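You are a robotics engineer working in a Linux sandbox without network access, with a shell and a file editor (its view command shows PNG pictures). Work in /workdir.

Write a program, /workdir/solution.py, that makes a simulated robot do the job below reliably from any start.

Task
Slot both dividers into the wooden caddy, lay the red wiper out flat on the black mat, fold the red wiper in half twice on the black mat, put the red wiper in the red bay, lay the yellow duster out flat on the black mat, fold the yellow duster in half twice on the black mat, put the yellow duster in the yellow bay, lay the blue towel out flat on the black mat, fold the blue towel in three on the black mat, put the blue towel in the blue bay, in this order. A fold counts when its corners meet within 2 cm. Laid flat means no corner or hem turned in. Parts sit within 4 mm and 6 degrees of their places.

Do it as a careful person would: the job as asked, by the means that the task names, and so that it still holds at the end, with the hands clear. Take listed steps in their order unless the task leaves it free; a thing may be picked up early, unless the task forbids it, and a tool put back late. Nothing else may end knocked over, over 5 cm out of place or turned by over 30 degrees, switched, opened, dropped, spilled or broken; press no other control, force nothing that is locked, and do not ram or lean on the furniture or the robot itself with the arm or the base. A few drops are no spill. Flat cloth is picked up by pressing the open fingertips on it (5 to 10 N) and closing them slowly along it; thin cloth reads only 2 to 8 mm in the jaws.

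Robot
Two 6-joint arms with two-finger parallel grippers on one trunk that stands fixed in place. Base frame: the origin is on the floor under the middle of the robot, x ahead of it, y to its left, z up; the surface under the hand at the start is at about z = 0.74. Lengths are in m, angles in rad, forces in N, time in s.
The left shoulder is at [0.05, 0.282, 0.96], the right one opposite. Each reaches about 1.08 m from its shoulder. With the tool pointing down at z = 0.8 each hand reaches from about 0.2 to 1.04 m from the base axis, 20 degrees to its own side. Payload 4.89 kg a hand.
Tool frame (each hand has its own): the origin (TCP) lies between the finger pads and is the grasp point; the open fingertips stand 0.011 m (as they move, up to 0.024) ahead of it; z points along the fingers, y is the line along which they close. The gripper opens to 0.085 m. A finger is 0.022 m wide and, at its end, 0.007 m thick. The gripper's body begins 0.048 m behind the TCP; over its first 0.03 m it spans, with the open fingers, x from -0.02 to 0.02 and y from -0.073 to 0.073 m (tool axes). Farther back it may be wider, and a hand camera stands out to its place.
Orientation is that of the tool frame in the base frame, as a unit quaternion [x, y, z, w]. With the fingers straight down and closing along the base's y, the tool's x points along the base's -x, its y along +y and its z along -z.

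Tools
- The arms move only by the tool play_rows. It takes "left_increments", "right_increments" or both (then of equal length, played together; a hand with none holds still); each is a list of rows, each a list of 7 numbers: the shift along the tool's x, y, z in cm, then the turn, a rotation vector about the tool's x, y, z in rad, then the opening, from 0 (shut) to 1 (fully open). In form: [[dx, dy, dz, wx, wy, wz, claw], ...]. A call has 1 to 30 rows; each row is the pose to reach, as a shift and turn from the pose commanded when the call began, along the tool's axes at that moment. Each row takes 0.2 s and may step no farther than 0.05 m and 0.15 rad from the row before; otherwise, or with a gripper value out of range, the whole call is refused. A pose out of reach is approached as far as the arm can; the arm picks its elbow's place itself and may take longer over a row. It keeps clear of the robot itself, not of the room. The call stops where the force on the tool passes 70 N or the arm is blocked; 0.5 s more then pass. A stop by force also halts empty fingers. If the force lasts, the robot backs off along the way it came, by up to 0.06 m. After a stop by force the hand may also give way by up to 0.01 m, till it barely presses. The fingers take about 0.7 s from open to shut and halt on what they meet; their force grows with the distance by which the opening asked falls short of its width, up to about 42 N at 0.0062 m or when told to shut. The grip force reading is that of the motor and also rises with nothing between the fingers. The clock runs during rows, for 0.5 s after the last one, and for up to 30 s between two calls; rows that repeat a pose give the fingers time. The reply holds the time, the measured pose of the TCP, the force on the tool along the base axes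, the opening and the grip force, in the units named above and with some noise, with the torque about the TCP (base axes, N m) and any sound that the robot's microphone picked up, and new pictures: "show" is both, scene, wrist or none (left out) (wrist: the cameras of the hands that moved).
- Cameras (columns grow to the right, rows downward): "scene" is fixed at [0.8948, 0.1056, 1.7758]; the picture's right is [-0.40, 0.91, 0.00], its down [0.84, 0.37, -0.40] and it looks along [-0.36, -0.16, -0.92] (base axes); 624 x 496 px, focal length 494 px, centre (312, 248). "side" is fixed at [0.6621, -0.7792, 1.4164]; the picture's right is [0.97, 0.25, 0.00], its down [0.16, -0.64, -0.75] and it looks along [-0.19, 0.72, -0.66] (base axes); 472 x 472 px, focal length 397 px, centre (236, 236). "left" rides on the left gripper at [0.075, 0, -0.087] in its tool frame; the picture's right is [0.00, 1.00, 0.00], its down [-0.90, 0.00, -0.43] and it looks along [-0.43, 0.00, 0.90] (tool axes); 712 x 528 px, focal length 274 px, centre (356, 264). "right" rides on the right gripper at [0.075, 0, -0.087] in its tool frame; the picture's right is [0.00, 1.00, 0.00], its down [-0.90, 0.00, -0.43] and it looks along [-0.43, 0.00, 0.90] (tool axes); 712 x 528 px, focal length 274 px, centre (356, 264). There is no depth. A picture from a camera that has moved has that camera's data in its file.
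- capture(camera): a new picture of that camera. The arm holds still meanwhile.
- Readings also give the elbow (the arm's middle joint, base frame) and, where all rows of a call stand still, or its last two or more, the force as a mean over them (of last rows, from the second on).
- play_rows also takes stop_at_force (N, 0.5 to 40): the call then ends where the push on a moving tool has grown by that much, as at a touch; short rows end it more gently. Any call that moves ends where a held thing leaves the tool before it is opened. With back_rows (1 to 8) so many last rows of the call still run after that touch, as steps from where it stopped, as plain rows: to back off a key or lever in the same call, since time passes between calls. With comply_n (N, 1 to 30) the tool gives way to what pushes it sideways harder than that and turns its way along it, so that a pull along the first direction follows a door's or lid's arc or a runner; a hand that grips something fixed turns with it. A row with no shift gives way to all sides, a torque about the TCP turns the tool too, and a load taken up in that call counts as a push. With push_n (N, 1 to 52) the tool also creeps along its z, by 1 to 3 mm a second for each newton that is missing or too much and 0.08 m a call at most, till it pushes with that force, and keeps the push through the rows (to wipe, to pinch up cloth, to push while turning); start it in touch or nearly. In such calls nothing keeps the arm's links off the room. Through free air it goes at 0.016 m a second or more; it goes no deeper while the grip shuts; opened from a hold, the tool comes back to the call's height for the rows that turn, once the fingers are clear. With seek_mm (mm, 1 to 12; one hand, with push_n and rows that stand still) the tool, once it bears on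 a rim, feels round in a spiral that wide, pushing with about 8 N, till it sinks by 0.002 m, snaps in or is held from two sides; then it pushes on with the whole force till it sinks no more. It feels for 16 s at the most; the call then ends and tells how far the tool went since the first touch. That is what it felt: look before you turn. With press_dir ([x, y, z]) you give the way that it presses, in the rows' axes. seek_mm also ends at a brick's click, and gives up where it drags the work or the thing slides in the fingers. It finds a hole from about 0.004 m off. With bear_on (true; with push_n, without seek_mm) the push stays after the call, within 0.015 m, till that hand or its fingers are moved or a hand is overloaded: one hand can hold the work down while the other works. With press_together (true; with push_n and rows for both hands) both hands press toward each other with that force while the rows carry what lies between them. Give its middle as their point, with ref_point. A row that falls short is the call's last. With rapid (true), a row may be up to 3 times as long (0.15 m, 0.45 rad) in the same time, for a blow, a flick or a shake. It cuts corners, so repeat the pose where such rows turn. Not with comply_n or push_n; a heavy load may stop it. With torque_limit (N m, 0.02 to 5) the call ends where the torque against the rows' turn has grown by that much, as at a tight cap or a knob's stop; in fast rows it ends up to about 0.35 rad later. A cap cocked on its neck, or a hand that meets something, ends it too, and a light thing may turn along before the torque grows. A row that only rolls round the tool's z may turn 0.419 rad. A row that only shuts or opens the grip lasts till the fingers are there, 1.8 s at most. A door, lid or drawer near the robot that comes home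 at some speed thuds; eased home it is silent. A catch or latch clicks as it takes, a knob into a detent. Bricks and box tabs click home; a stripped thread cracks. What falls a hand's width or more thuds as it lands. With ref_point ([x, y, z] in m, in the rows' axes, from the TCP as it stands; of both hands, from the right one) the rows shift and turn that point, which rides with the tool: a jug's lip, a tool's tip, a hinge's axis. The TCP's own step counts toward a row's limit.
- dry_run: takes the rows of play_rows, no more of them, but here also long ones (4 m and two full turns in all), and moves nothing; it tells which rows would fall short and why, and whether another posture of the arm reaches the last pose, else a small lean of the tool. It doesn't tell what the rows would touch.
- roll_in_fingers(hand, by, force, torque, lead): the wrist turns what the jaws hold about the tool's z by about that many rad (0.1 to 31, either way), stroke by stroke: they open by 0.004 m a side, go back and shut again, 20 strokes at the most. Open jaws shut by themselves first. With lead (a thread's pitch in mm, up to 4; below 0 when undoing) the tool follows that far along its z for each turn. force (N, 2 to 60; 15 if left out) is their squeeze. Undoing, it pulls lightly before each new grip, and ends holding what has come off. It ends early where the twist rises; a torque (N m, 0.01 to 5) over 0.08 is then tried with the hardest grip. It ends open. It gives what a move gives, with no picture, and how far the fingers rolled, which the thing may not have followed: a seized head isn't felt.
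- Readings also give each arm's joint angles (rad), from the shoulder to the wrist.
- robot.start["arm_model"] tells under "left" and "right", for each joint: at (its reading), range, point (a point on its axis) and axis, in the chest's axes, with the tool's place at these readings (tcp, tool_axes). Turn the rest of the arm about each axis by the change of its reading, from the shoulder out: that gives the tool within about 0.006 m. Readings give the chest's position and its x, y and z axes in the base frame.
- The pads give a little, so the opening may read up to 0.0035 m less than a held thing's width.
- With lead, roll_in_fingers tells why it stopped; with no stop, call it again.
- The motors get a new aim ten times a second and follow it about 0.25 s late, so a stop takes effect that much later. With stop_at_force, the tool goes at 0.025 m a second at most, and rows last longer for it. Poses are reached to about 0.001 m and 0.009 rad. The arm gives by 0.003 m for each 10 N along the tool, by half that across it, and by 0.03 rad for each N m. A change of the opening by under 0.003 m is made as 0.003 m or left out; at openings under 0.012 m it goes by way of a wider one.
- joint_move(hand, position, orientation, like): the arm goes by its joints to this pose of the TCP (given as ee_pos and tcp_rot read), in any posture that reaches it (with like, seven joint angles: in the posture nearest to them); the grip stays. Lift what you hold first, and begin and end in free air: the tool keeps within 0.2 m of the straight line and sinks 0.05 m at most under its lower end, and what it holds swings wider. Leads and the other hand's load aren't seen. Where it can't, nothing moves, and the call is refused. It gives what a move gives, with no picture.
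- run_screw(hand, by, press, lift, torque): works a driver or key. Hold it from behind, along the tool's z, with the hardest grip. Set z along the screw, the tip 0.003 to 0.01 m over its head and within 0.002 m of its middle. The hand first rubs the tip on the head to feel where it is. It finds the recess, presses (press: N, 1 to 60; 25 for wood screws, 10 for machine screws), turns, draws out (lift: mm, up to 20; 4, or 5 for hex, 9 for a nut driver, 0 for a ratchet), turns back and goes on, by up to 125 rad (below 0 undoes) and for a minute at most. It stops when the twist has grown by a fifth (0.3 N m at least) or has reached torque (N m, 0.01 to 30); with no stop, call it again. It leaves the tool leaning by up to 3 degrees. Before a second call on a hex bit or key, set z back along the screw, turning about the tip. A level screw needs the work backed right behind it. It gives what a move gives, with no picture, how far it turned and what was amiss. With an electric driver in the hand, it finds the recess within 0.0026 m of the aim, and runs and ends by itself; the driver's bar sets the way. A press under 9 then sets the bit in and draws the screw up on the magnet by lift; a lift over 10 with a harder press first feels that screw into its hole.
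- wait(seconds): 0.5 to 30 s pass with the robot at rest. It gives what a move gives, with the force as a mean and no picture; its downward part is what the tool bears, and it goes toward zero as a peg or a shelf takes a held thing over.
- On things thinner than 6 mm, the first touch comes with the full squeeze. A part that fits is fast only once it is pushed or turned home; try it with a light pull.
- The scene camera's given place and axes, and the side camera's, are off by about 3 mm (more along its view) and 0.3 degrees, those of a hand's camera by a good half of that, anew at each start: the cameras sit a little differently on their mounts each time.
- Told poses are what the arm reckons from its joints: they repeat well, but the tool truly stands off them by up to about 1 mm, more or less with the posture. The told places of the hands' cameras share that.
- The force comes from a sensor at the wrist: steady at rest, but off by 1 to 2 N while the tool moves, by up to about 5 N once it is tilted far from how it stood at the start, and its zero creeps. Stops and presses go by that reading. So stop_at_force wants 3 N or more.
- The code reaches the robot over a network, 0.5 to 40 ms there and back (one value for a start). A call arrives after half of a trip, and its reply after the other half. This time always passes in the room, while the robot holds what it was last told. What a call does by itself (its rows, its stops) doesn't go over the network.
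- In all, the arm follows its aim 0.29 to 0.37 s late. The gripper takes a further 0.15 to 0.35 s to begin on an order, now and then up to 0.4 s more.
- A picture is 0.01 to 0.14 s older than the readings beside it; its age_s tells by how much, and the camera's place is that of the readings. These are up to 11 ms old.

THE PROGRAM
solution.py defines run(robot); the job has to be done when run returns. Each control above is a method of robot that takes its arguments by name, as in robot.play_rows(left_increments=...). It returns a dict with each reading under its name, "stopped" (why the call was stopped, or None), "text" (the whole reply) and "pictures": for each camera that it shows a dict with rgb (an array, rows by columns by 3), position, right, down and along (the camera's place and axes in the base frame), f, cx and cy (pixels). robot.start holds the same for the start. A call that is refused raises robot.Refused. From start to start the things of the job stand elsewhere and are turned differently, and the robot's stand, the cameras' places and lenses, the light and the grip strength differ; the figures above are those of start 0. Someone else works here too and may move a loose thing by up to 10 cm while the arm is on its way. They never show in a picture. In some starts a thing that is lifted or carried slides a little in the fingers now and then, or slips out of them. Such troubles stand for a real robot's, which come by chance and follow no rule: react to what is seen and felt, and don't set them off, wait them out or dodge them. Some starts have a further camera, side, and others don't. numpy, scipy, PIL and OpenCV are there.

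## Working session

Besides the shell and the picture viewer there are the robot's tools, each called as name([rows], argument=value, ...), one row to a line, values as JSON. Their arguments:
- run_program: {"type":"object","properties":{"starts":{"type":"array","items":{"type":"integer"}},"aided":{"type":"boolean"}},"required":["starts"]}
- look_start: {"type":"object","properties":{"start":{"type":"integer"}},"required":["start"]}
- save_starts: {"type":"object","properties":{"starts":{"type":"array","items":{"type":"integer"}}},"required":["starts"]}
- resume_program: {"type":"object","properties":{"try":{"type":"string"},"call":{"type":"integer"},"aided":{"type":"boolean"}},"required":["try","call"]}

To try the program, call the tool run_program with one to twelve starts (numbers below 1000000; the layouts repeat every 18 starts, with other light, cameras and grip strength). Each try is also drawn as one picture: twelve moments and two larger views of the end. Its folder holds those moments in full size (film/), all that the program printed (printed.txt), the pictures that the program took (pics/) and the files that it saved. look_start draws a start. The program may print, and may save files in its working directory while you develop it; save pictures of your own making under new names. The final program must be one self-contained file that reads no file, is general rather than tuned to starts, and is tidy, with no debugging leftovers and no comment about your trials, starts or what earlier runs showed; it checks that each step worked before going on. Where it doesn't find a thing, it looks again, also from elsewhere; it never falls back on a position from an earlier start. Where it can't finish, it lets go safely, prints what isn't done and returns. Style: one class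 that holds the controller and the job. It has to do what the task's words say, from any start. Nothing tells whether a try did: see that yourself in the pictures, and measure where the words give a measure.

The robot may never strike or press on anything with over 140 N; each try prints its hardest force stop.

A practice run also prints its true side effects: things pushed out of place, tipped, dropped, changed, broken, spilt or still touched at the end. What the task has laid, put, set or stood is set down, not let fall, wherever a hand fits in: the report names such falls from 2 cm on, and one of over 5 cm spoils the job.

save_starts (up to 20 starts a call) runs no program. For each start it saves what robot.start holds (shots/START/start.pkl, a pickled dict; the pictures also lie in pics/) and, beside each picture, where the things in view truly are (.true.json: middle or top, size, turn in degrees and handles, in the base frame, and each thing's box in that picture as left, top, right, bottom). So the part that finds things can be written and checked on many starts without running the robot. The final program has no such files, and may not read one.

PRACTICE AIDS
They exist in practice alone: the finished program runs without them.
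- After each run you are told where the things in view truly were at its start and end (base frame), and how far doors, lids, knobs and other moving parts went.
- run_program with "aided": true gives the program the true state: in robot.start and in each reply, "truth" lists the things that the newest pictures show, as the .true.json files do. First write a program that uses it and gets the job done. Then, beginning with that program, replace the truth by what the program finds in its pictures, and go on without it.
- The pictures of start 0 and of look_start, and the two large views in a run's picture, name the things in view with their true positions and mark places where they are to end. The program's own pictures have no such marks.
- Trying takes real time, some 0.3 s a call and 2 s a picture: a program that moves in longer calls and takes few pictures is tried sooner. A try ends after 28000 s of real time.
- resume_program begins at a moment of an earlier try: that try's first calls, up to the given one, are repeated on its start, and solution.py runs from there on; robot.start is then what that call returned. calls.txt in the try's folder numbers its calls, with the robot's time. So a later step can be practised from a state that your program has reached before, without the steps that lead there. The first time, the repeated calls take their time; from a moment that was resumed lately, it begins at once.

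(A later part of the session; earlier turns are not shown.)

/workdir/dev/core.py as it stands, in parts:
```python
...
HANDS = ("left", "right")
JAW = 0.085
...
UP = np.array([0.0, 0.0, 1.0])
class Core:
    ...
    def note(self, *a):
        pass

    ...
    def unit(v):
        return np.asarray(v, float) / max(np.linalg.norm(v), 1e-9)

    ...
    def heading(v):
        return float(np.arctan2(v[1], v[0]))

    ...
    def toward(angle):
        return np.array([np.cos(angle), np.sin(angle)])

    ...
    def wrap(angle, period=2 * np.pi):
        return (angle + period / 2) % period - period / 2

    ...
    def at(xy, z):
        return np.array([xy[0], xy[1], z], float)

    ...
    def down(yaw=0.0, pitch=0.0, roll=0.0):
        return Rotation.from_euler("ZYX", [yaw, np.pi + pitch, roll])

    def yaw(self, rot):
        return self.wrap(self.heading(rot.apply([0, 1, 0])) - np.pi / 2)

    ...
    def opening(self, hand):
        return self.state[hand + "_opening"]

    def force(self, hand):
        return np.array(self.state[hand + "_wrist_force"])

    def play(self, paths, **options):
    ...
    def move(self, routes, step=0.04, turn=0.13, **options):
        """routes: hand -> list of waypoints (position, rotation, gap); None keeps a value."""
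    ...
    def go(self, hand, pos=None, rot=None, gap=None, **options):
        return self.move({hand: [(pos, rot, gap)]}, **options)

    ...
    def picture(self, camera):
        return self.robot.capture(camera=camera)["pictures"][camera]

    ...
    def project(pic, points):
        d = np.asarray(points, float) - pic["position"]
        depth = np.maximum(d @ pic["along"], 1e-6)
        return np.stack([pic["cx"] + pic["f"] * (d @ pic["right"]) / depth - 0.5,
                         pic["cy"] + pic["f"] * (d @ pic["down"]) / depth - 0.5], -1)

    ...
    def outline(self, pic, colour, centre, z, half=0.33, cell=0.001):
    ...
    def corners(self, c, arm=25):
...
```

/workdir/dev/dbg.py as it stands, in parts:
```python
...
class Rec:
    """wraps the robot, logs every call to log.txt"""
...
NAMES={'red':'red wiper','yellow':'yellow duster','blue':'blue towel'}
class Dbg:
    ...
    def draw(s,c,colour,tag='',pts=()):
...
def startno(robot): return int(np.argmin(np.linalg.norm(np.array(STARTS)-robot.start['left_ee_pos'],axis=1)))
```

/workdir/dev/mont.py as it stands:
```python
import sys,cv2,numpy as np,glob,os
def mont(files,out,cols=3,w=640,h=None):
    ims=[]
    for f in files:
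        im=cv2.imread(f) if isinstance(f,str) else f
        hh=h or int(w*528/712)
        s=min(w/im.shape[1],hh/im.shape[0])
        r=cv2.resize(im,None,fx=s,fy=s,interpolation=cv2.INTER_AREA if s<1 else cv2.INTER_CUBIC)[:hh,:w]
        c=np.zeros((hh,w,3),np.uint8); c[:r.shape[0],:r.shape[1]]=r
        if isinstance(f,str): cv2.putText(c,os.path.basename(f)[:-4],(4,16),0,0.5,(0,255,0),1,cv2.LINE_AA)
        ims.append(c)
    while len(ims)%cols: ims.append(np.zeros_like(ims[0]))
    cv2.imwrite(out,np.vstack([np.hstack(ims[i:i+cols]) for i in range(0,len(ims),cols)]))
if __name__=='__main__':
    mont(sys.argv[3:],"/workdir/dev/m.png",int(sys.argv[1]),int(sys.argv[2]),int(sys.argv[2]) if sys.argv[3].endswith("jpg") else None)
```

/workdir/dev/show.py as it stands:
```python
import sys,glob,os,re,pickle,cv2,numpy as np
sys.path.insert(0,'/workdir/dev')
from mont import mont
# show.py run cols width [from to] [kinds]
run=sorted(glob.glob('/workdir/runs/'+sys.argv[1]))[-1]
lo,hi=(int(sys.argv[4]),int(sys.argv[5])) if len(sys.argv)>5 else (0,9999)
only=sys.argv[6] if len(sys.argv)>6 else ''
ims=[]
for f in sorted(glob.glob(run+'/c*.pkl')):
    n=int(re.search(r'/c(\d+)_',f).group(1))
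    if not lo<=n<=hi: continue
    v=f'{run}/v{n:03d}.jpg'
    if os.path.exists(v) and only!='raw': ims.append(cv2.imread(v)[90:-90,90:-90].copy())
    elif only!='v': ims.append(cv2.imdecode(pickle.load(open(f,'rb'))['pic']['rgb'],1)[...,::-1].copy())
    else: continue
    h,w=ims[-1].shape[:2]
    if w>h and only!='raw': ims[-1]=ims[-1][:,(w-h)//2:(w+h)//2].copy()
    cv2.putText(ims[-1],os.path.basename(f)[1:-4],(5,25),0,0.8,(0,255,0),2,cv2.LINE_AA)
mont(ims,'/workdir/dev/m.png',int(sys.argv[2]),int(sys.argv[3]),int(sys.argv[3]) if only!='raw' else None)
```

View /workdir/dev/m.png

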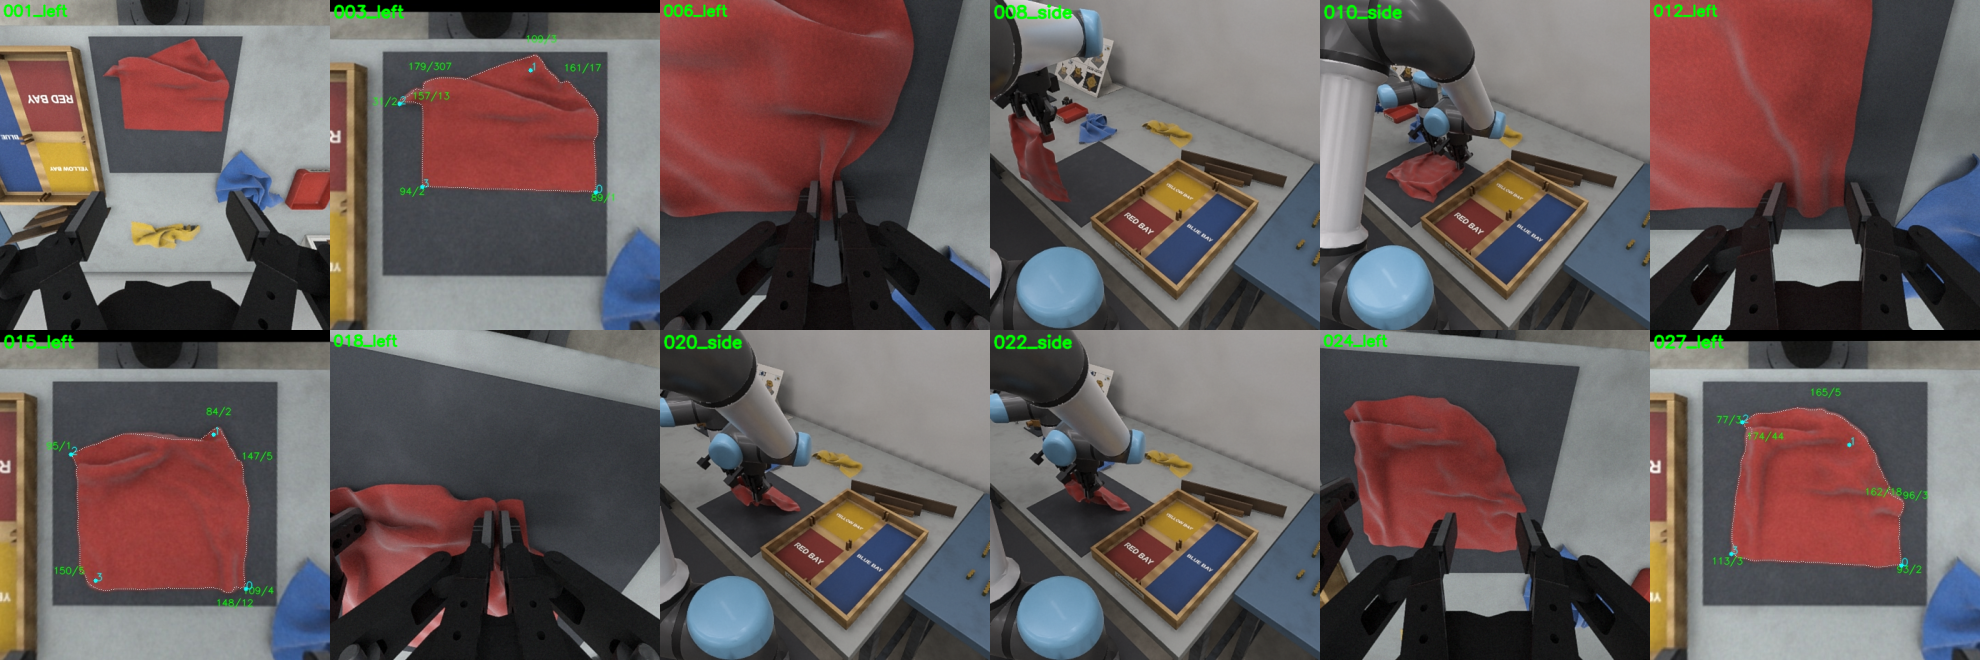

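```bash
cd /workdir
cat > dev/x2.py <<'EOF'
SIDE={'left':1,'right':-1}; OTHER={'left':'right','right':'left'}; L=0.255
class X(Dbg,Core):
    var='A'; relz=0.012
    def tip(s,xy,z,yaw,pitch=0.0,gap=None):
        R=s.down(yaw,pitch)
        return (s.at(xy,z+0.011*abs(np.sin(pitch)))-R.apply([0,0,0.024]),R,gap)
    def wrist(s,h,pos,rot):
        base=np.array([0.06,SIDE[h]*0.42,0.96]); z=rot.apply(UP); w=pos-0.242*z
        rho=np.linalg.norm((w-base)[:2]); a=s.heading(w-base)-SIDE[h]*np.arcsin(min(1,0.127/rho))
        n=s.at(s.toward(a+np.pi/2),0); w2=w-0.1*s.unit(np.cross(z,n)); w1=w2-SIDE[h]*0.127*n
        return w,w2,w1,0.81-np.linalg.norm(w1-base)
    def clearance(s,poses):
        B=[]
        for h,(pos,rot,*_) in poses.items():
            w,w2,w1,_=s.wrist(h,pos,rot)
            b=[(pos+rot.apply(p),r) for p,r in(((0,0.05,-0.055),0.025),((0,-0.05,-0.055),0.025),((0.075,0,-0.095),0.028),((-0.04,0,-0.12),0.03),((0,0,-0.12),0.045),((0,0,-0.18),0.045))]
            B.append(b+[(w,0.055),(w2,0.055),(w2+0.3*(w2-w),0.05),(w1,0.06)])
        return min(np.linalg.norm(p-q)-r-t for p,r in B[0] for q,t in B[1])
    def fit(s,h,y):
        mid=-0.7*SIDE[h]
        return mid+s.wrap(y-mid,np.pi)
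    def park(s,h):
        return (s.at(s.mat[:2]+[0.03,SIDE[h]*0.36],1.0),s.down(0),JAW)
    def pinch(s,grips,z,gap=0.045,F=6,n=5):
        s.move({h:[s.tip(p,z+0.07,y,t,gap),s.tip(p,z+0.004,y,t)] for h,(p,y,t,_) in grips.items()})
        o={}; h0=list(grips)[0]
        if grips[h0][2]: o['press_dir']=s.rot[h0].inv().apply(-UP).tolist()
        s.play({h:[(s.pos[h]+s.at(g[3],0)*f,s.rot[h],gap*(1-f)) for f in [0,0,0,0,*np.linspace(0,1,n+1)[1:],1]] for h,g in grips.items()},push_n=F,**o)
        s.move({h:[s.pos[h]+UP*0.025] for h in grips})
        ok=all(s.opening(h)>0.0012 for h in grips)
        s.note('PINCH',s.var,[s.opening(h) for h in grips])
        return ok
    def let_go(s,hands=HANDS):
        s.move({h:[(None,None,0.04)] for h in hands})
        s.move({h:[s.at(s.pos[h],max(s.pos[h][2],0.86))] for h in hands})
    def look(s,colour,tag=''):
        s.move({'left':[(s.at(s.mat[:2]+[-0.02,0],s.mat[2]+0.36),s.down(0),JAW)],'right':[s.park('right')]})
        c=s.outline(s.picture('left'),colour,s.mat,s.mat[2]+0.002); s.draw(c,colour,tag); return c
    def first(s,colour,c,z):
        mid=c.mean(0); best=None
        for k in s.corners(c):
            u=s.unit(k['inward']+s.unit(mid-k['point'])); p=k['point']+u*0.036
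            for t in(0,0.15,0.3,0.45,0.6):
                y=s.fit('left',s.heading(u)) if not t else s.heading(p-[0.06,0.42])
                if s.wrist('left',*s.tip(p,z+0.07,y,-t)[:2])[3]>0: break
            else: continue
            sc=np.linalg.norm(k['point']-mid)-0.1*t-3*min(k['blunt'],0.01)-0.0005*abs(k['angle']-85)
            if best is None or sc>best[0]: best=(sc,p,y,-t)
        _,p,y,t=best
        if not s.pinch({'left':(p,y,t,(0,0))},z,0.05):
            s.let_go(['left']); return False
        s.go('left',s.pos['left']+s.at(s.unit(s.mat[:2]-p)*0.06,0.15))
        return True
    def trail(s,h,colour,off):
        sg=SIDE[h]; o=OTHER[h]; m=s.mat
        s.move({h:[(m+[0,-sg*0.2,0.37],s.down(-sg*np.pi/2))],o:[(m+[0,-sg*0.5,0.3],s.down(0),JAW)]})
        s.move({h:[m+[0,-sg*0.02,0.25],m+[0,sg*0.2,0.07]],o:[(None,),(m+[0,-sg*0.1,0.25],)]},step=0.03)
        if s.opening(h)<0.0008: return False
        c=s.outline(s.picture(o),colour,m,m[2]+0.002)
        i=np.argmin(sg*c[:,1]); ks=s.corners(c); k=min(ks,key=lambda k:np.linalg.norm(k['point']-c[i]))
        p=k['point']+k['inward']*0.034
        if off:
            j=int(np.argmax(k['runs'])); p=p+k['sides'][j]*min(off,max(0,k['runs'][j]-0.04))
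        s.draw(c,colour,'trail',[p])
        return s.pinch({o:(p,s.fit(o,s.heading(k['inward'])),0,(0,0))},m[2])
    def stretch_lay(s,colour,d,yaws,way):
        m=s.mat; x0=-0.16 if way>0 else 0.22
        W=lambda d,path:{h:[s.tip(m[:2]+[x,SIDE[h]*d/2],m[2]+z,yaws[h]) for x,z in path] for h in HANDS}
        d=max(d,0.165)
        s.move(W(d,[(0,0.2),(x0,0.28)])); pull=lambda:s.force('right')[1]-s.force('left')[1]
        f0=min(pull(),1.0)
        while d<0.33 and pull()-f0<2.0:
            d+=0.01; s.move(W(d,[(x0,0.28)]))
        s.note('span',d,pull(),f0)
        s.picture('side'); s.note('hang',s.robot.T[NAMES[colour]]['own_corners'])
        d-=0.006
        H=0.235 if d<0.24 else 0.2
        s.move(W(d,[(x0+way*0.01,H+0.01),(x0+way*0.09,H-0.04),(way*0.08,0.03),(way*0.11,s.relz)]),step=0.02)
        s.let_go()
    def pairs(s,c):
        ks=[k for k in s.corners(c) if k['angle']<135]; n=len(c); out=[]
        for a in ks:
            for b in ks:
                run=(b['index']-a['index'])%n/1000; d=np.linalg.norm(a['point']-b['point'])
                if a is b or not 0.19<d<L+0.015 or run>L+0.06: continue
                cost=abs(d-L)*100+(run-d)*50+sum(min(k['blunt'],0.01)*150+abs(k['angle']-88)/25 for k in(a,b))
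                way=1 if b['point'][1]>a['point'][1] else -1
                ends=dict(zip(HANDS,(b,a) if way>0 else (a,b)))
                e=s.unit(ends['left']['point']-ends['right']['point']); turn=np.pi/2-s.heading(e)
                grips={}; yaws={}
                for h,k in ends.items():
                    final=s.heading([-way,-SIDE[h]]); u=s.unit(s.toward(final-turn)+k['inward']*2)
                    if s.var=='A': y=s.heading(u); p=k['point']+u*0.033; sh=u*0.0-SIDE[h]*e*0.012
                    else: y=s.heading(u)+np.pi/2; p=k['point']+u*0.0195; sh=u*0.02
                    y=s.fit(h,y+turn/2)-turn/2
                    grips[h]=(p,y,0,sh); yaws[h]=y+turn
                if s.clearance({h:s.tip(g[0]+g[3],0.745,g[1]) for h,g in grips.items()})<0.01: continue
                out.append((cost+(0.7 if way>0 else 0),grips,yaws,way))
        return sorted(out,key=lambda o:o[0])
    def unfold_once(s,colour,c,twice,z):
        if not s.first(colour,c,z): return False
        if not s.trail('left',colour,0 if twice else 0.05): s.let_go(); return True
        if twice:
            s.let_go(['left'])
            if not s.trail('right',colour,0.05): s.let_go(); return True
        d=np.linalg.norm(s.pos['left']-s.pos['right'])
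        s.stretch_lay(colour,d-0.02,{h:np.pi/2*np.sign(s.yaw(s.rot[h])) for h in HANDS},1)
        return True
    def unfold(s,colour,rounds,twice=False,stop=None):
        r=s.robot
        s.move({h:[s.park(h)] for h in HANDS})
        for i in range(3):
            cen=np.array(r.T[NAMES[colour]]['centre'])[:2]
            s.go('left',s.at([min(cen[0]-0.02,0.76),cen[1]],1.0),s.down(0),JAW)
            c=s.outline(s.picture('left'),colour,cen,0.748); s.draw(c,colour)
            if s.unfold_once(colour,c,twice,0.742): break
        for i in range(rounds):
            c=s.look(colour,s.var)
            if stop and stop(c): return c
            ps=s.pairs(c)
            s.note('pairs',[round(p[0],1) for p in ps])
            if ps and ps[0][0]<9:
                _,grips,yaws,way=ps[0]; s.draw(c,colour,s.var+f' {ps[0][0]:.1f}',[g[0] for g in grips.values()])
                if not s.pinch(grips,s.mat[2]): s.let_go(); continue
                s.stretch_lay(colour,np.linalg.norm(s.pos['left']-s.pos['right'])-0.015,yaws,way)
            else: s.unfold_once(colour,c,False,s.mat[2])
        return s.look(colour,s.var)
EOF
cat > dev/e7.py <<'EOF'
def run(robot):
    k=startno(robot); r=Rec(robot); s=X(r); s.mat=m=np.array(r.T['black mat']['top'])
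    colour=['red','blue','yellow'][k%3]; s.var='AB'[k//3%2]
    s.unfold(colour,5)
EOF
cat dev/core.py dev/dbg.py dev/x2.py dev/e7.py > solution.py; sed -i 's/x0=-0.16 if way>0 else 0.22/x0=-0.16 if way>0 else (0.22 if colour=="red" else 0.17)/' solution.py
```

```text
(no output)
```

run_program(starts=[0,1,2,3,4,5], aided=true)

```text
start 0: the program ran to its end; ended at 187 s after 88 calls; force stops 0; side effects: none; picture: runs/008_start0/film.png
truly, at the start (base frame, m): long divider middle [0.747, -0.226, 0.772], turned -93.0 degrees; short divider middle [0.707, -0.224, 0.772], turned -93.0 degrees; red wiper middle [0.679, 0.157, 0.757], its own corners [[0.66, 0.254, 0.741], [0.626, 0.16, 0.741], [0.69, 0.133, 0.756], [0.663, 0.202, 0.76]], 22% lying open; black mat top [0.412, 0.125, 0.744], turned -90.0 degrees; red bay top [0.372, -0.155, 0.746], turned -90.0 degrees; yellow duster middle [0.84, 0.041, 0.757], its own corners [[0.856, 0.148, 0.744], [0.843, 0.069, 0.741], [0.777, -0.064, 0.741], [0.908, 0.047, 0.741]], 27% lying open; yellow bay top [0.562, -0.155, 0.746], turned -90.0 degrees; blue towel middle [0.606, 0.414, 0.757], its own corners [[0.647, 0.501, 0.741], [0.653, 0.398, 0.741], [0.601, 0.326, 0.741], [0.5, 0.364, 0.741]], 27% lying open; blue bay top [0.467, -0.31, 0.746], turned -90.0 degrees; wooden caddy middle [0.467, -0.225, 0.762], turned -90.0 degrees; divider rest middle [0.727, -0.225, 0.752], turned -93.0 degrees; red scrap tray middle [0.627, 0.565, 0.756], turned -90.0 degrees
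truly, at the end (base frame, m): long divider middle [0.747, -0.226, 0.772], turned -93.0 degrees; short divider middle [0.707, -0.224, 0.772], turned -93.0 degrees; red wiper middle [0.502, 0.138, 0.755], its own corners [[0.543, -0.001, 0.762], [0.516, 0.036, 0.745], [0.47, 0.248, 0.746], [0.433, 0.181, 0.745]], 29% lying open; black mat top [0.412, 0.125, 0.744], turned -90.0 degrees; red bay top [0.372, -0.155, 0.746], turned -90.0 degrees; yellow duster middle [0.84, 0.041, 0.757], its own corners [[0.856, 0.148, 0.744], [0.843, 0.069, 0.741], [0.777, -0.064, 0.741], [0.908, 0.047, 0.741]], 27% lying open; yellow bay top [0.562, -0.155, 0.746], turned -90.0 degrees; blue towel middle [0.606, 0.414, 0.757], its own corners [[0.647, 0.501, 0.741], [0.653, 0.398, 0.741], [0.601, 0.326, 0.741], [0.5, 0.364, 0.741]], 27% lying open; blue bay top [0.467, -0.31, 0.746], turned -90.0 degrees; wooden caddy middle [0.467, -0.225, 0.762], turned -90.0 degrees; divider rest middle [0.727, -0.225, 0.752], turned -93.0 degrees; short stitching lock middle [0.622, -0.54, 0.748], turned -96.0 degrees

start 1: the program ran to its end; ended at 248 s after 111 calls; force stops 0; side effects: none; picture: runs/008_start1/film.png
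truly, at the start (base frame, m): long divider middle [0.806, -0.235, 0.772], turned -95.0 degrees; short divider middle [0.766, -0.232, 0.772], turned -95.0 degrees; red wiper middle [0.73, -0.007, 0.757], its own corners [[0.682, 0.086, 0.741], [0.691, -0.011, 0.741], [0.792, -0.046, 0.741], [0.757, 0.059, 0.741]], 25% lying open; black mat top [0.462, 0.025, 0.744], turned -90.0 degrees; red bay top [0.422, -0.255, 0.746], turned -90.0 degrees; yellow duster middle [0.959, 0.036, 0.754], its own corners [[0.949, 0.148, 0.745], [0.959, 0.052, 0.741], [0.945, -0.09, 0.741], [1.03, 0.049, 0.741]], 26% lying open; yellow bay top [0.612, -0.255, 0.746], turned -90.0 degrees; blue towel middle [0.72, 0.284, 0.754], its own corners [[0.732, 0.382, 0.741], [0.773, 0.289, 0.741], [0.73, 0.195, 0.741], [0.595, 0.231, 0.741]], 33% lying open; blue bay top [0.517, -0.41, 0.746], turned -90.0 degrees; wooden caddy middle [0.517, -0.325, 0.762], turned -90.0 degrees; divider rest middle [0.786, -0.234, 0.752], turned -95.0 degrees
truly, at the end (base frame, m): long divider middle [0.806, -0.235, 0.772], turned -95.0 degrees; short divider middle [0.766, -0.232, 0.772], turned -95.0 degrees; red wiper middle [0.73, -0.007, 0.757], its own corners [[0.682, 0.086, 0.741], [0.691, -0.011, 0.741], [0.792, -0.046, 0.741], [0.757, 0.059, 0.741]], 25% lying open; black mat top [0.462, 0.025, 0.744], turned -90.0 degrees; red bay top [0.422, -0.255, 0.746], turned -90.0 degrees; yellow duster middle [0.959, 0.036, 0.754], its own corners [[0.949, 0.148, 0.745], [0.959, 0.052, 0.741], [0.945, -0.09, 0.741], [1.03, 0.049, 0.741]], 26% lying open; yellow bay top [0.612, -0.255, 0.746], turned -90.0 degrees; blue towel middle [0.545, 0.031, 0.755], its own corners [[0.493, 0.009, 0.746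], [0.596, 0.175, 0.745], [0.484, -0.012, 0.752], [0.574, -0.125, 0.745]], 34% lying open; blue bay top [0.517, -0.41, 0.746], turned -90.0 degrees; wooden caddy middle [0.517, -0.325, 0.762], turned -90.0 degrees; divider rest middle [0.786, -0.234, 0.752], turned -95.0 degrees; short stitching lock middle [0.672, -0.64, 0.748], turned -96.0 degrees

start 2: the program ran to its end; ended at 209 s after 100 calls; force stops 0; side effects: none; picture: runs/008_start2/film.png
truly, at the start (base frame, m): long divider middle [0.865, -0.258, 0.772], turned -88.0 degrees; short divider middle [0.825, -0.259, 0.772], turned -88.0 degrees; red wiper middle [0.769, 0.092, 0.758], its own corners [[0.74, 0.187, 0.756], [0.711, 0.093, 0.741], [0.817, 0.056, 0.741], [0.773, 0.172, 0.741]], 27% lying open; black mat top [0.512, 0.075, 0.744], turned -90.0 degrees; red bay top [0.472, -0.205, 0.746], turned -90.0 degrees; yellow duster middle [0.967, 0.114, 0.754], its own corners [[0.963, 0.228, 0.741], [0.952, 0.137, 0.74], [0.959, -0.035, 0.741], [0.984, 0.149, 0.75]], 25% lying open; yellow bay top [0.662, -0.205, 0.746], turned -90.0 degrees; blue towel middle [0.684, 0.349, 0.756], its own corners [[0.716, 0.425, 0.741], [0.714, 0.32, 0.741], [0.681, 0.248, 0.741], [0.562, 0.387, 0.742]], 35% lying open; blue bay top [0.567, -0.36, 0.746], turned -90.0 degrees; wooden caddy middle [0.567, -0.275, 0.762], turned -90.0 degrees; red scrap tray middle [0.727, 0.515, 0.756], turned -90.0 degrees; divider rest middle [0.845, -0.259, 0.752], turned -88.0 degrees; blue impeller middle [0.677, 0.64, 0.758], turned -78.0 degrees
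truly, at the end (base frame, m): long divider middle [0.865, -0.258, 0.772], turned -88.0 degrees; short divider middle [0.825, -0.259, 0.772], turned -88.0 degrees; red wiper middle [0.768, 0.091, 0.757], its own corners [[0.741, 0.186, 0.756], [0.711, 0.093, 0.741], [0.813, 0.054, 0.741], [0.773, 0.171, 0.741]], 27% lying open; black mat top [0.512, 0.075, 0.744], turned -90.0 degrees; red bay top [0.472, -0.205, 0.746], turned -90.0 degrees; yellow duster middle [0.6, 0.088, 0.751], its own corners [[0.665, 0.221, 0.745], [0.554, 0.083, 0.745], [0.634, -0.081, 0.752], [0.555, 0.049, 0.745]], 33% lying open; yellow bay top [0.662, -0.205, 0.746], turned -90.0 degrees; blue towel middle [0.684, 0.349, 0.756], its own corners [[0.716, 0.425, 0.741], [0.714, 0.32, 0.741], [0.681, 0.248, 0.741], [0.562, 0.387, 0.742]], 35% lying open; blue bay top [0.567, -0.36, 0.746], turned -90.0 degrees; wooden caddy middle [0.567, -0.275, 0.762], turned -90.0 degrees; divider rest middle [0.845, -0.259, 0.752], turned -88.0 degrees; short stitching lock middle [0.722, -0.59, 0.748], turned -96.0 degrees

start 3: the program ran to its end; ended at 203 s after 86 calls; force stops 0; side effects: none; picture: runs/008_start3/film.png
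truly, at the start (base frame, m): long divider middle [0.759, -0.328, 0.772], turned -72.0 degrees; short divider middle [0.721, -0.34, 0.772], turned -72.0 degrees; red wiper middle [0.678, 0.01, 0.754], its own corners [[0.61, 0.095, 0.741], [0.616, 0.013, 0.741], [0.701, -0.025, 0.741], [0.677, 0.074, 0.745]], 30% lying open; black mat top [0.412, 0.025, 0.744], turned -90.0 degrees; red bay top [0.372, -0.255, 0.746], turned -90.0 degrees; yellow duster middle [0.821, 0.035, 0.753], its own corners [[0.815, 0.149, 0.743], [0.803, 0.058, 0.74], [0.768, -0.093, 0.741], [0.904, 0.06, 0.741]], 32% lying open; yellow bay top [0.562, -0.255, 0.746], turned -90.0 degrees; blue towel middle [0.629, 0.283, 0.758], its own corners [[0.653, 0.384, 0.741], [0.683, 0.272, 0.741], [0.654, 0.191, 0.741], [0.504, 0.235, 0.741]], 33% lying open; blue bay top [0.467, -0.41, 0.746], turned -90.0 degrees; wooden caddy middle [0.467, -0.325, 0.762], turned -90.0 degrees; divider rest middle [0.74, -0.334, 0.752], turned -72.0 degrees; red scrap tray middle [0.627, 0.465, 0.756], turned -90.0 degrees
truly, at the end (base frame, m): long divider middle [0.759, -0.328, 0.772], turned -72.0 degrees; short divider middle [0.721, -0.34, 0.772], turned -72.0 degrees; red wiper middle [0.501, 0.021, 0.756], its own corners [[0.379, 0.086, 0.745], [0.521, -0.099, 0.756], [0.51, -0.104, 0.749], [0.507, 0.108, 0.751]], 40% lying open; black mat top [0.412, 0.025, 0.744], turned -90.0 degrees; red bay top [0.372, -0.255, 0.746], turned -90.0 degrees; yellow duster middle [0.821, 0.035, 0.753], its own corners [[0.815, 0.149, 0.743], [0.803, 0.058, 0.74], [0.768, -0.093, 0.741], [0.904, 0.06, 0.741]], 32% lying open; yellow bay top [0.562, -0.255, 0.746], turned -90.0 degrees; blue towel middle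 [0.629, 0.283, 0.758], its own corners [[0.653, 0.384, 0.741], [0.683, 0.272, 0.741], [0.654, 0.191, 0.741], [0.504, 0.235, 0.741]], 33% lying open; blue bay top [0.467, -0.41, 0.746], turned -90.0 degrees; wooden caddy middle [0.467, -0.325, 0.762], turned -90.0 degrees; divider rest middle [0.74, -0.334, 0.752], turned -72.0 degrees; short stitching lock middle [0.622, -0.64, 0.748], turned -96.0 degrees

start 4: the program ran to its end; ended at 224 s after 99 calls; force stops 0; side effects: none; picture: runs/008_start4/film.png
truly, at the start (base frame, m): long divider middle [0.807, -0.296, 0.772], turned -84.0 degrees; short divider middle [0.767, -0.3, 0.772], turned -84.0 degrees; red wiper middle [0.713, 0.046, 0.756], its own corners [[0.658, 0.137, 0.741], [0.666, 0.048, 0.741], [0.756, 0.022, 0.741], [0.737, 0.111, 0.743]], 22% lying open; black mat top [0.462, 0.025, 0.744], turned -90.0 degrees; red bay top [0.422, -0.255, 0.746], turned -90.0 degrees; yellow duster middle [0.926, 0.032, 0.754], its own corners [[0.902, 0.147, 0.741], [0.901, 0.059, 0.741], [0.915, -0.089, 0.741], [1.004, 0.055, 0.741]], 30% lying open; yellow bay top [0.612, -0.255, 0.746], turned -90.0 degrees; blue towel middle [0.677, 0.297, 0.757], its own corners [[0.746, 0.383, 0.741], [0.731, 0.27, 0.741], [0.674, 0.212, 0.741], [0.557, 0.255, 0.741]], 30% lying open; blue bay top [0.517, -0.41, 0.746], turned -90.0 degrees; divider rest middle [0.787, -0.298, 0.752], turned -84.0 degrees; wooden caddy middle [0.517, -0.325, 0.762], turned -90.0 degrees; short stitching lock middle [0.672, -0.64, 0.748], turned -96.0 degrees; long stitching lock middle [0.802, -0.64, 0.748], turned -87.0 degrees; long stitching lock middle [0.672, -0.69, 0.748], turned -90.0 degrees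; medium stitching lock middle [0.802, -0.69, 0.748], turned -93.0 degrees
truly, at the end (base frame, m): long divider middle [0.807, -0.296, 0.772], turned -84.0 degrees; short divider middle [0.767, -0.3, 0.772], turned -84.0 degrees; red wiper middle [0.713, 0.046, 0.756], its own corners [[0.657, 0.136, 0.741], [0.666, 0.048, 0.741], [0.756, 0.022, 0.741], [0.737, 0.111, 0.743]], 23% lying open; black mat top [0.462, 0.025, 0.744], turned -90.0 degrees; red bay top [0.433, -0.233, 0.746], turned -90.0 degrees; yellow duster middle [0.926, 0.032, 0.754], its own corners [[0.902, 0.147, 0.741], [0.901, 0.059, 0.741], [0.915, -0.089, 0.741], [1.004, 0.055, 0.741]], 30% lying open; yellow bay top [0.623, -0.233, 0.746], turned -90.0 degrees; blue towel middle [0.53, 0.04, 0.749], its own corners [[0.547, -0.136, 0.756], [0.436, 0.04, 0.745], [0.6, 0.12, 0.756], [0.445, 0.035, 0.745]], 52% lying open; blue bay top [0.528, -0.388, 0.746], turned -90.0 degrees; wooden caddy middle [0.528, -0.302, 0.762], turned -90.0 degrees; divider rest middle [0.787, -0.298, 0.752], turned -84.0 degrees; short stitching lock middle [0.672, -0.64, 0.748], turned -96.0 degrees

start 5: the program ran to its end; ended at 175 s after 87 calls; force stops 0; side effects: none; picture: runs/008_start5/film.png
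truly, at the start (base frame, m): long divider middle [0.761, -0.22, 0.772], turned -88.0 degrees; short divider middle [0.721, -0.221, 0.772], turned -88.0 degrees; red wiper middle [0.653, 0.142, 0.754], its own corners [[0.596, 0.221, 0.741], [0.612, 0.161, 0.741], [0.692, 0.138, 0.763], [0.605, 0.202, 0.748]], 25% lying open; black mat top [0.412, 0.125, 0.744], turned -90.0 degrees; red bay top [0.372, -0.155, 0.746], turned -90.0 degrees; yellow duster middle [0.87, 0.131, 0.754], its own corners [[0.867, 0.245, 0.743], [0.844, 0.157, 0.74], [0.877, -0.004, 0.741], [0.867, 0.17, 0.76]], 21% lying open; yellow bay top [0.562, -0.155, 0.746], turned -90.0 degrees; blue towel middle [0.619, 0.416, 0.759], its own corners [[0.63, 0.484, 0.744], [0.669, 0.4, 0.741], [0.603, 0.33, 0.741], [0.506, 0.376, 0.741]], 27% lying open; blue bay top [0.467, -0.31, 0.746], turned -90.0 degrees; divider rest middle [0.741, -0.221, 0.752], turned -88.0 degrees; wooden caddy middle [0.467, -0.225, 0.762], turned -90.0 degrees; red scrap tray middle [0.627, 0.565, 0.756], turned -90.0 degrees
truly, at the end (base frame, m): long divider middle [0.761, -0.22, 0.772], turned -88.0 degrees; short divider middle [0.721, -0.221, 0.772], turned -88.0 degrees; red wiper middle [0.653, 0.142, 0.754], its own corners [[0.596, 0.221, 0.741], [0.612, 0.161, 0.741], [0.692, 0.138, 0.763], [0.605, 0.202, 0.748]], 25% lying open; black mat top [0.412, 0.125, 0.744], turned -90.0 degrees; red bay top [0.372, -0.155, 0.746], turned -90.0 degrees; yellow duster middle [0.452, 0.145, 0.75], its own corners [[0.51, 0.236, 0.765], [0.42, 0.234, 0.746], [0.306, 0.058, 0.745], [0.537, 0.036, 0.744]], 67% lying open; yellow bay top [0.562, -0.155, 0.746], turned -90.0 degrees; blue towel middle [0.619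, 0.416, 0.759], its own corners [[0.63, 0.484, 0.744], [0.669, 0.4, 0.741], [0.603, 0.33, 0.741], [0.506, 0.376, 0.741]], 27% lying open; blue bay top [0.467, -0.31, 0.746], turned -90.0 degrees; wooden caddy middle [0.467, -0.225, 0.762], turned -90.0 degrees; divider rest middle [0.741, -0.221, 0.752], turned -88.0 degrees; short stitching lock middle [0.622, -0.54, 0.748], turned -96.0 degrees
```

```bash
cd /workdir; cat > dev/rows.py <<'EOF'
import sys,glob,cv2,numpy as np
sys.path.insert(0,'/workdir/dev')
from mont import mont
runs=sorted(glob.glob('/workdir/runs/'+sys.argv[1]),key=lambda r:int(r.split('start')[1])); n=int(sys.argv[2]); skip=int(sys.argv[3]) if len(sys.argv)>3 else 0
ims=[]
for r in runs:
    f=sorted(glob.glob(r+'/v*.jpg')); f=f[skip:skip+n] if skip>=0 else f[-n:]
    row=[]
    for x in f:
        im=cv2.imread(x); c=im[110:-110,110:-110].copy(); c[:32]=im[18:50,:c.shape[1]]; row.append(c)
    ims+=row+[np.zeros((9,9,3),np.uint8)]*(n-len(f))
mont(ims,'/workdir/dev/m.png',n,min(300,1980//n),min(300,1980//n))
EOF
python3 dev/rows.py '008*' 7 -1; for s in 0 1 2 3 4 5; do grep -hE 'PINCH|span' runs/008_start$s/log.txt | tr -d '\n*' | cut -c1-600; echo; done; grep -hE 'TXT|STOP' runs/008*/log.txt | sed 's/.*TXT//; s/.*STOP//' | cut -c1-200
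```

```text
   PINCH A [0.0044]   PINCH A [0.0]   PINCH A [0.0036]   PINCH A [0.002]   span 0.165 12.0 1.0   PINCH A [0.0032, 0.004]   span 0.215 5.4 -0.1   PINCH A [0.0036, 0.0036]   span 0.1955 2.6 0.0   PINCH A [0.0044, 0.004]   span 0.1978 3.9 0.1   PINCH A [0.0044, 0.0032]   span 0.195 2.3 -0.4

   PINCH A [0.0023]   PINCH A [0.0023]   span 0.2798 2.7 0.6   PINCH A [0.0029]   PINCH A [0.0032]   span 0.2579 2.9 0.8   PINCH A [0.0029]   PINCH A [0.002]   span 0.205 2.6 0.2   PINCH A [0.0036, 0.0036]   span 0.195 7.9 0.2   PINCH A [0.0049, 0.0032]   span 0.175 5.4 -0.4   PINCH A [0.0085]   PINCH A [0.0079]   span 0.2314 2.3 -0.1

   PINCH A [0.0017]   PINCH A [0.0027]   span 0.2338 2.7 0.0   PINCH A [0.002, 0.002]   span 0.195 4.7 0.9   PINCH A [0.002, 0.002]   span 0.175 6.2 0.6   PINCH A [0.002]   PINCH A [0.0031]   span 0.175 7.3 1.0   PINCH A [0.002, 0.0031]   span 0.175 4.0 1.0   PINCH A [0.0027]   PINCH A [0.0027]   span 0.2553 3.1 0.8

   PINCH B [0.0063]   PINCH B [0.0084]   span 0.1974 1.3 -1.2   PINCH B [0.0035, 0.0003]   PINCH B [0.0035, 0.0]   PINCH B [0.0038]   PINCH B [0.0]   PINCH B [0.0059]   PINCH B [0.0038]   span 0.165 41.5 1.0   PINCH B [0.0038]   PINCH B [0.0046]   span 0.175 10.7 1.0

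   PINCH B [0.0026]   PINCH B [0.0019]   span 0.2794 2.4 0.3   PINCH B [0.0026]   PINCH B [0.0026]   span 0.2629 3.3 0.1   PINCH B [0.0019, 0.0371]   span 0.2017 1.3 -0.7   PINCH B [0.0026]   PINCH B [0.0029]   span 0.225 2.1 -0.1   PINCH B [0.0019, 0.0]   PINCH B [0.0, 0.0029]

   PINCH B [0.0032]   PINCH B [0.0032]   span 0.165 37.0 1.0   PINCH B [0.0027, 0.0021]   span 0.255 3.0 0.3   PINCH B [0.0, 0.0021]   PINCH B [0.0021, 0.0017]   span 0.2597 2.0 0.0   PINCH B [0.0027, 0.0021]   span 0.2338 3.2 -0.1   PINCH B [0.0032, 0.0017]   span 0.175 4.1 0.8

 right hand out of reach, approached as far as the arm can: row 14 (row 14: the arm would meet the other arm; short by 0.033 m and 0.017 rad)
 right hand out of reach, approached as far as the arm can: row 1 (row 1: the arm would meet the other arm; short by 0.008 m and 0.0 rad)
 left hand out of reach, approached as far as the arm can: row 1 (row 1: the arm would meet the other arm; short by 0.021 m and 0.0 rad) / right hand out of reach, approached as far as the arm can: ro
 right hand out of reach, approached as far as the arm can: row 15 (row 15: the arm would meet the other arm; short by 0.006 m and 0.035 rad)
 stopped in row 1 (left hand): the held thing left the tool; the commanded pose is now the measured one
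 stopped in row 10 (left hand): the held thing left the tool; the commanded pose is now the measured one
```

View /workdir/dev/m.png

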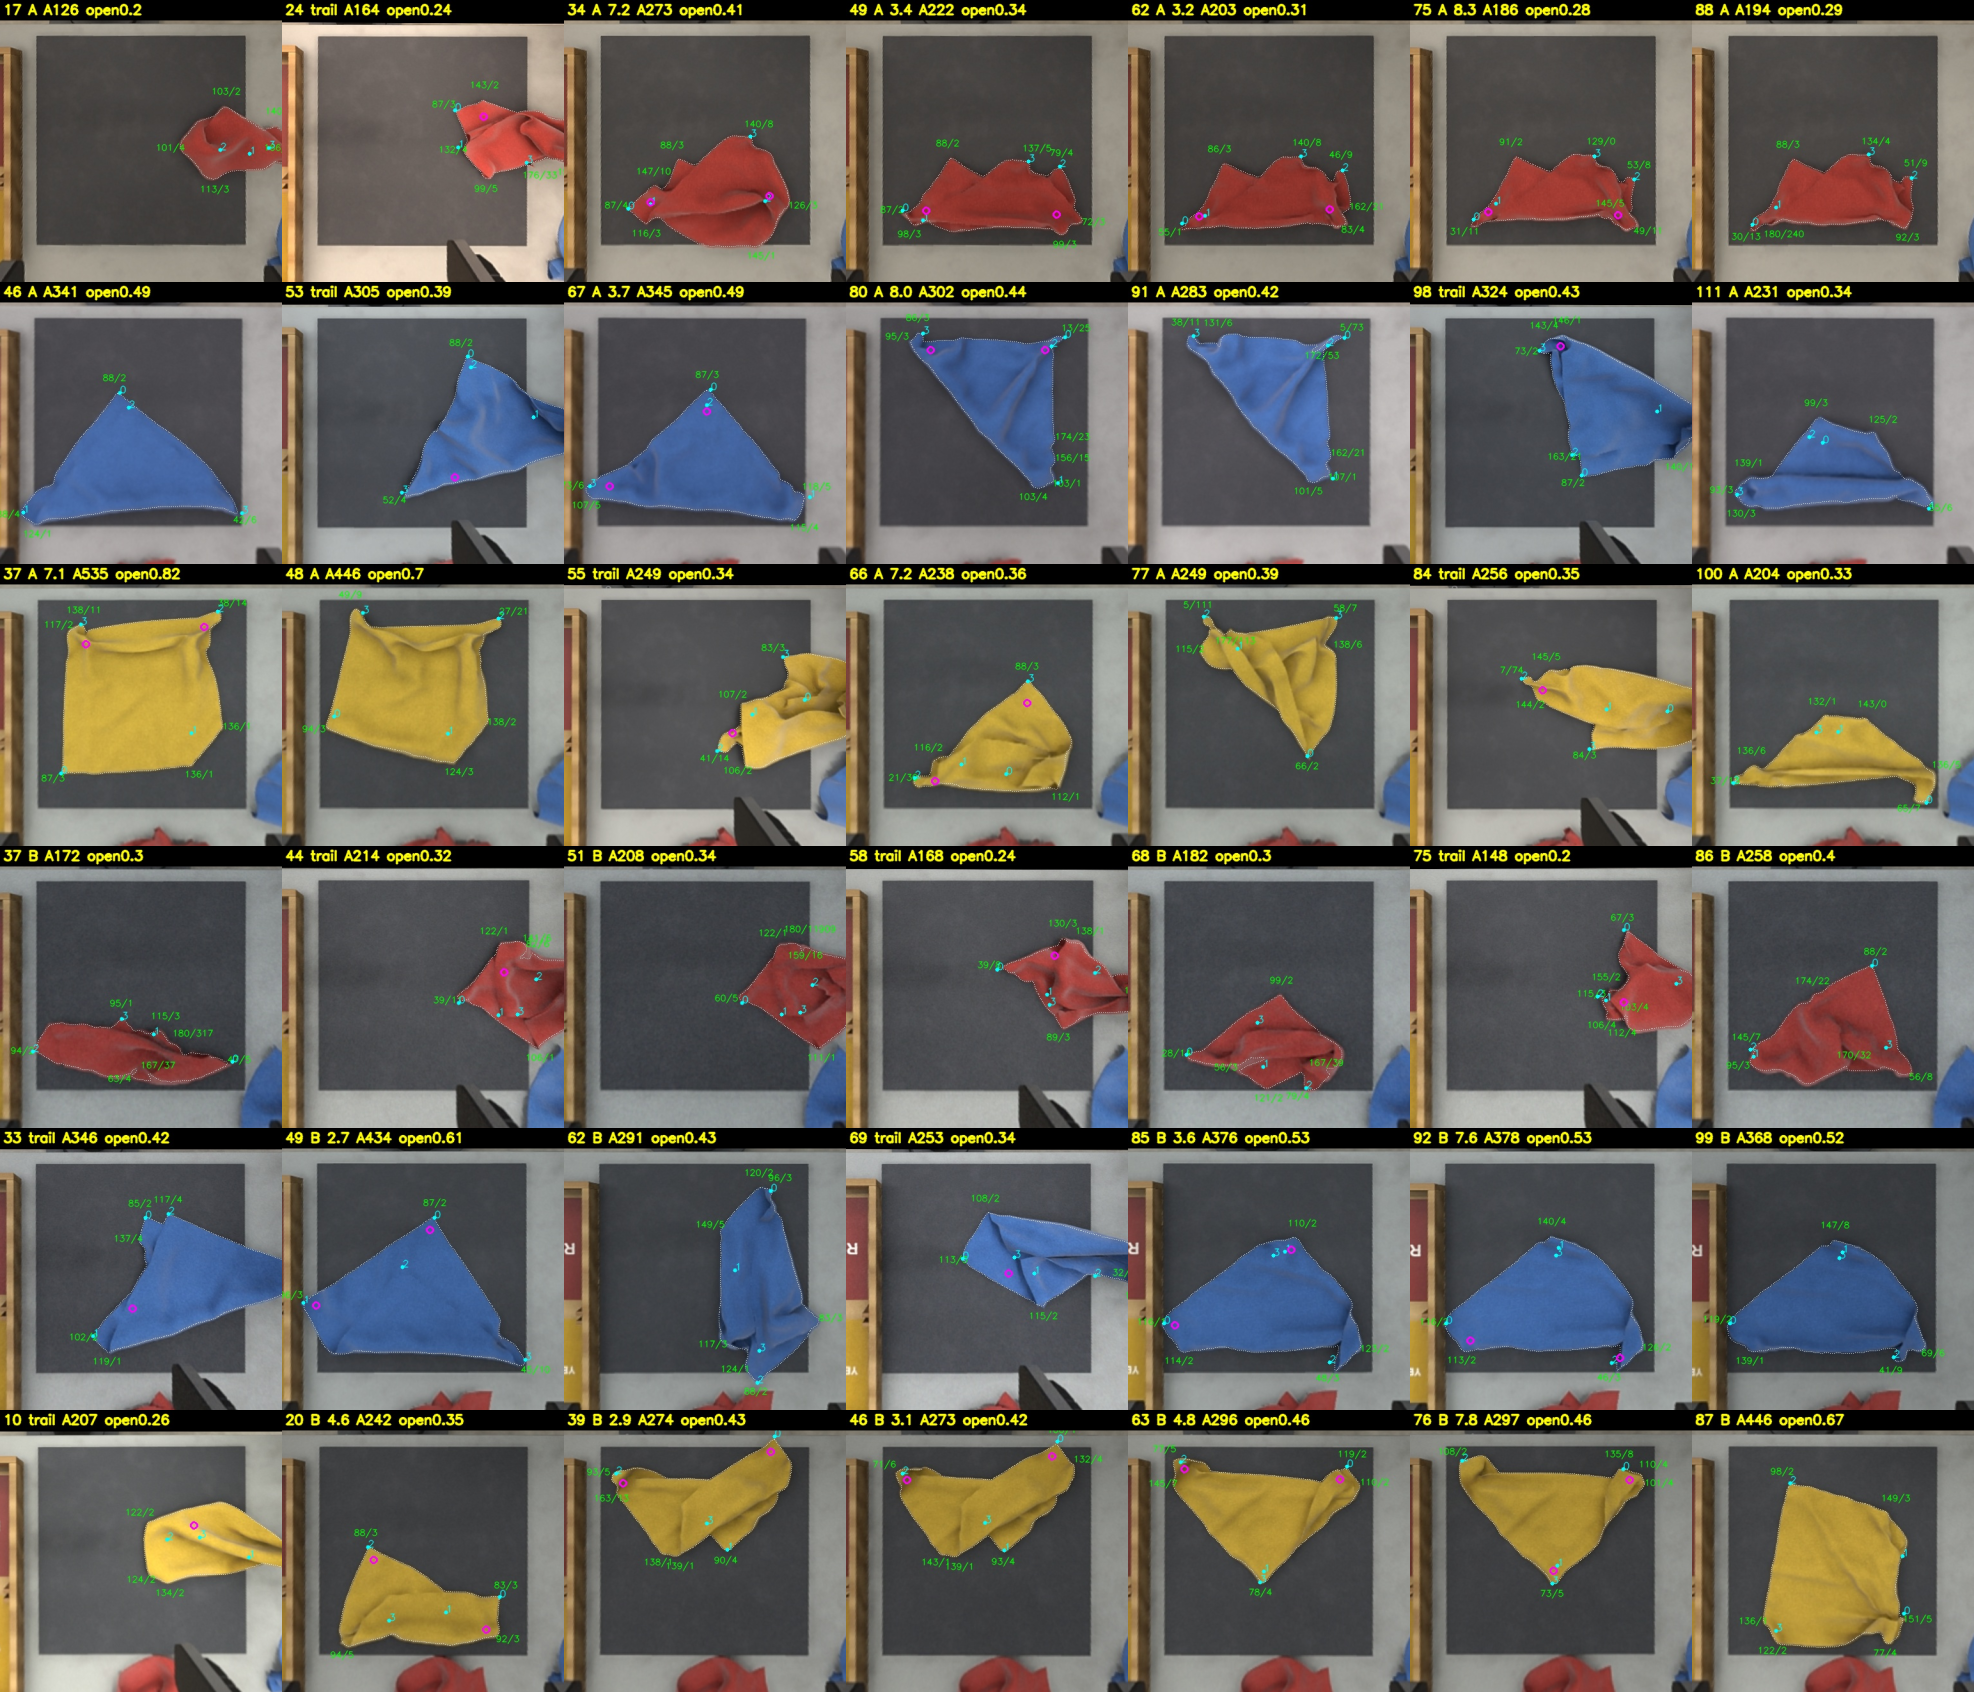

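```bash
cd /workdir; grep -B1 -A0 hang runs/008_start2/log.txt | grep -v '^--' | cut -c1-160 | head -8; python3 - <<'EOF'
import sys,glob,pickle,cv2,numpy as np
sys.path.insert(0,'dev')
from mont import mont
from core import Core
ims=[]
for run,name,idx in (('008_start2','yellow duster',[0,1,2]),('008_start1','blue towel',[0]),('008_start0','red wiper',[0]),('008_start5','yellow duster',[-1])):
    fs=sorted(glob.glob(f'runs/{run}/c*side.pkl'))
    for i in idx:
        d=pickle.load(open(fs[i],'rb')); p=d['pic']; im=cv2.imdecode(p['rgb'],1)[...,::-1]
        t=[x for x in d['truth'] if x['name']==name]
        u,v=Core.project(p,t[0]['centre']).astype(int) if t else (236,236)
        ims.append(im[max(0,v-100):v+100,max(0,u-100):u+100].copy())
for f,(y,x) in (('008_start2/v037',(130,150)),('008_start2/v037',(130,320)),('008_start2/v048',(130,150)),('008_start2/v048',(130,320)),('008_start1/v080',(130,130)),('008_start1/v080',(130,320))):
    ims.append(cv2.imread(f'runs/{f}.jpg')[y:y+170,x:x+170])
mont(ims,'dev/m.png',6,330,330)
EOF
```

```text
#19 45.4 capture{'camera': 'side'}
  * hang [[0.349, -0.111, 0.996], [0.348, 0.063, 0.915], [0.376, 0.219, 0.997], [0.359, -0.006, 0.911]]
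#32 68.4 capture{'camera': 'side'}
  * hang [[0.701, -0.035, 0.814], [0.667, 0.183, 0.856], [0.658, 0.198, 1.031], [0.659, -0.02, 1.008]]
#43 88.7 capture{'camera': 'side'}
  * hang [[0.645, -0.018, 0.832], [0.68, 0.179, 0.862], [0.659, 0.183, 1.032], [0.653, -0.017, 1.037]]
#61 127.0 capture{'camera': 'side'}
  * hang [[0.344, 0.118, 1.034], [0.341, 0.039, 1.019], [0.351, -0.036, 1.03], [0.314, 0.128, 0.883]]
```

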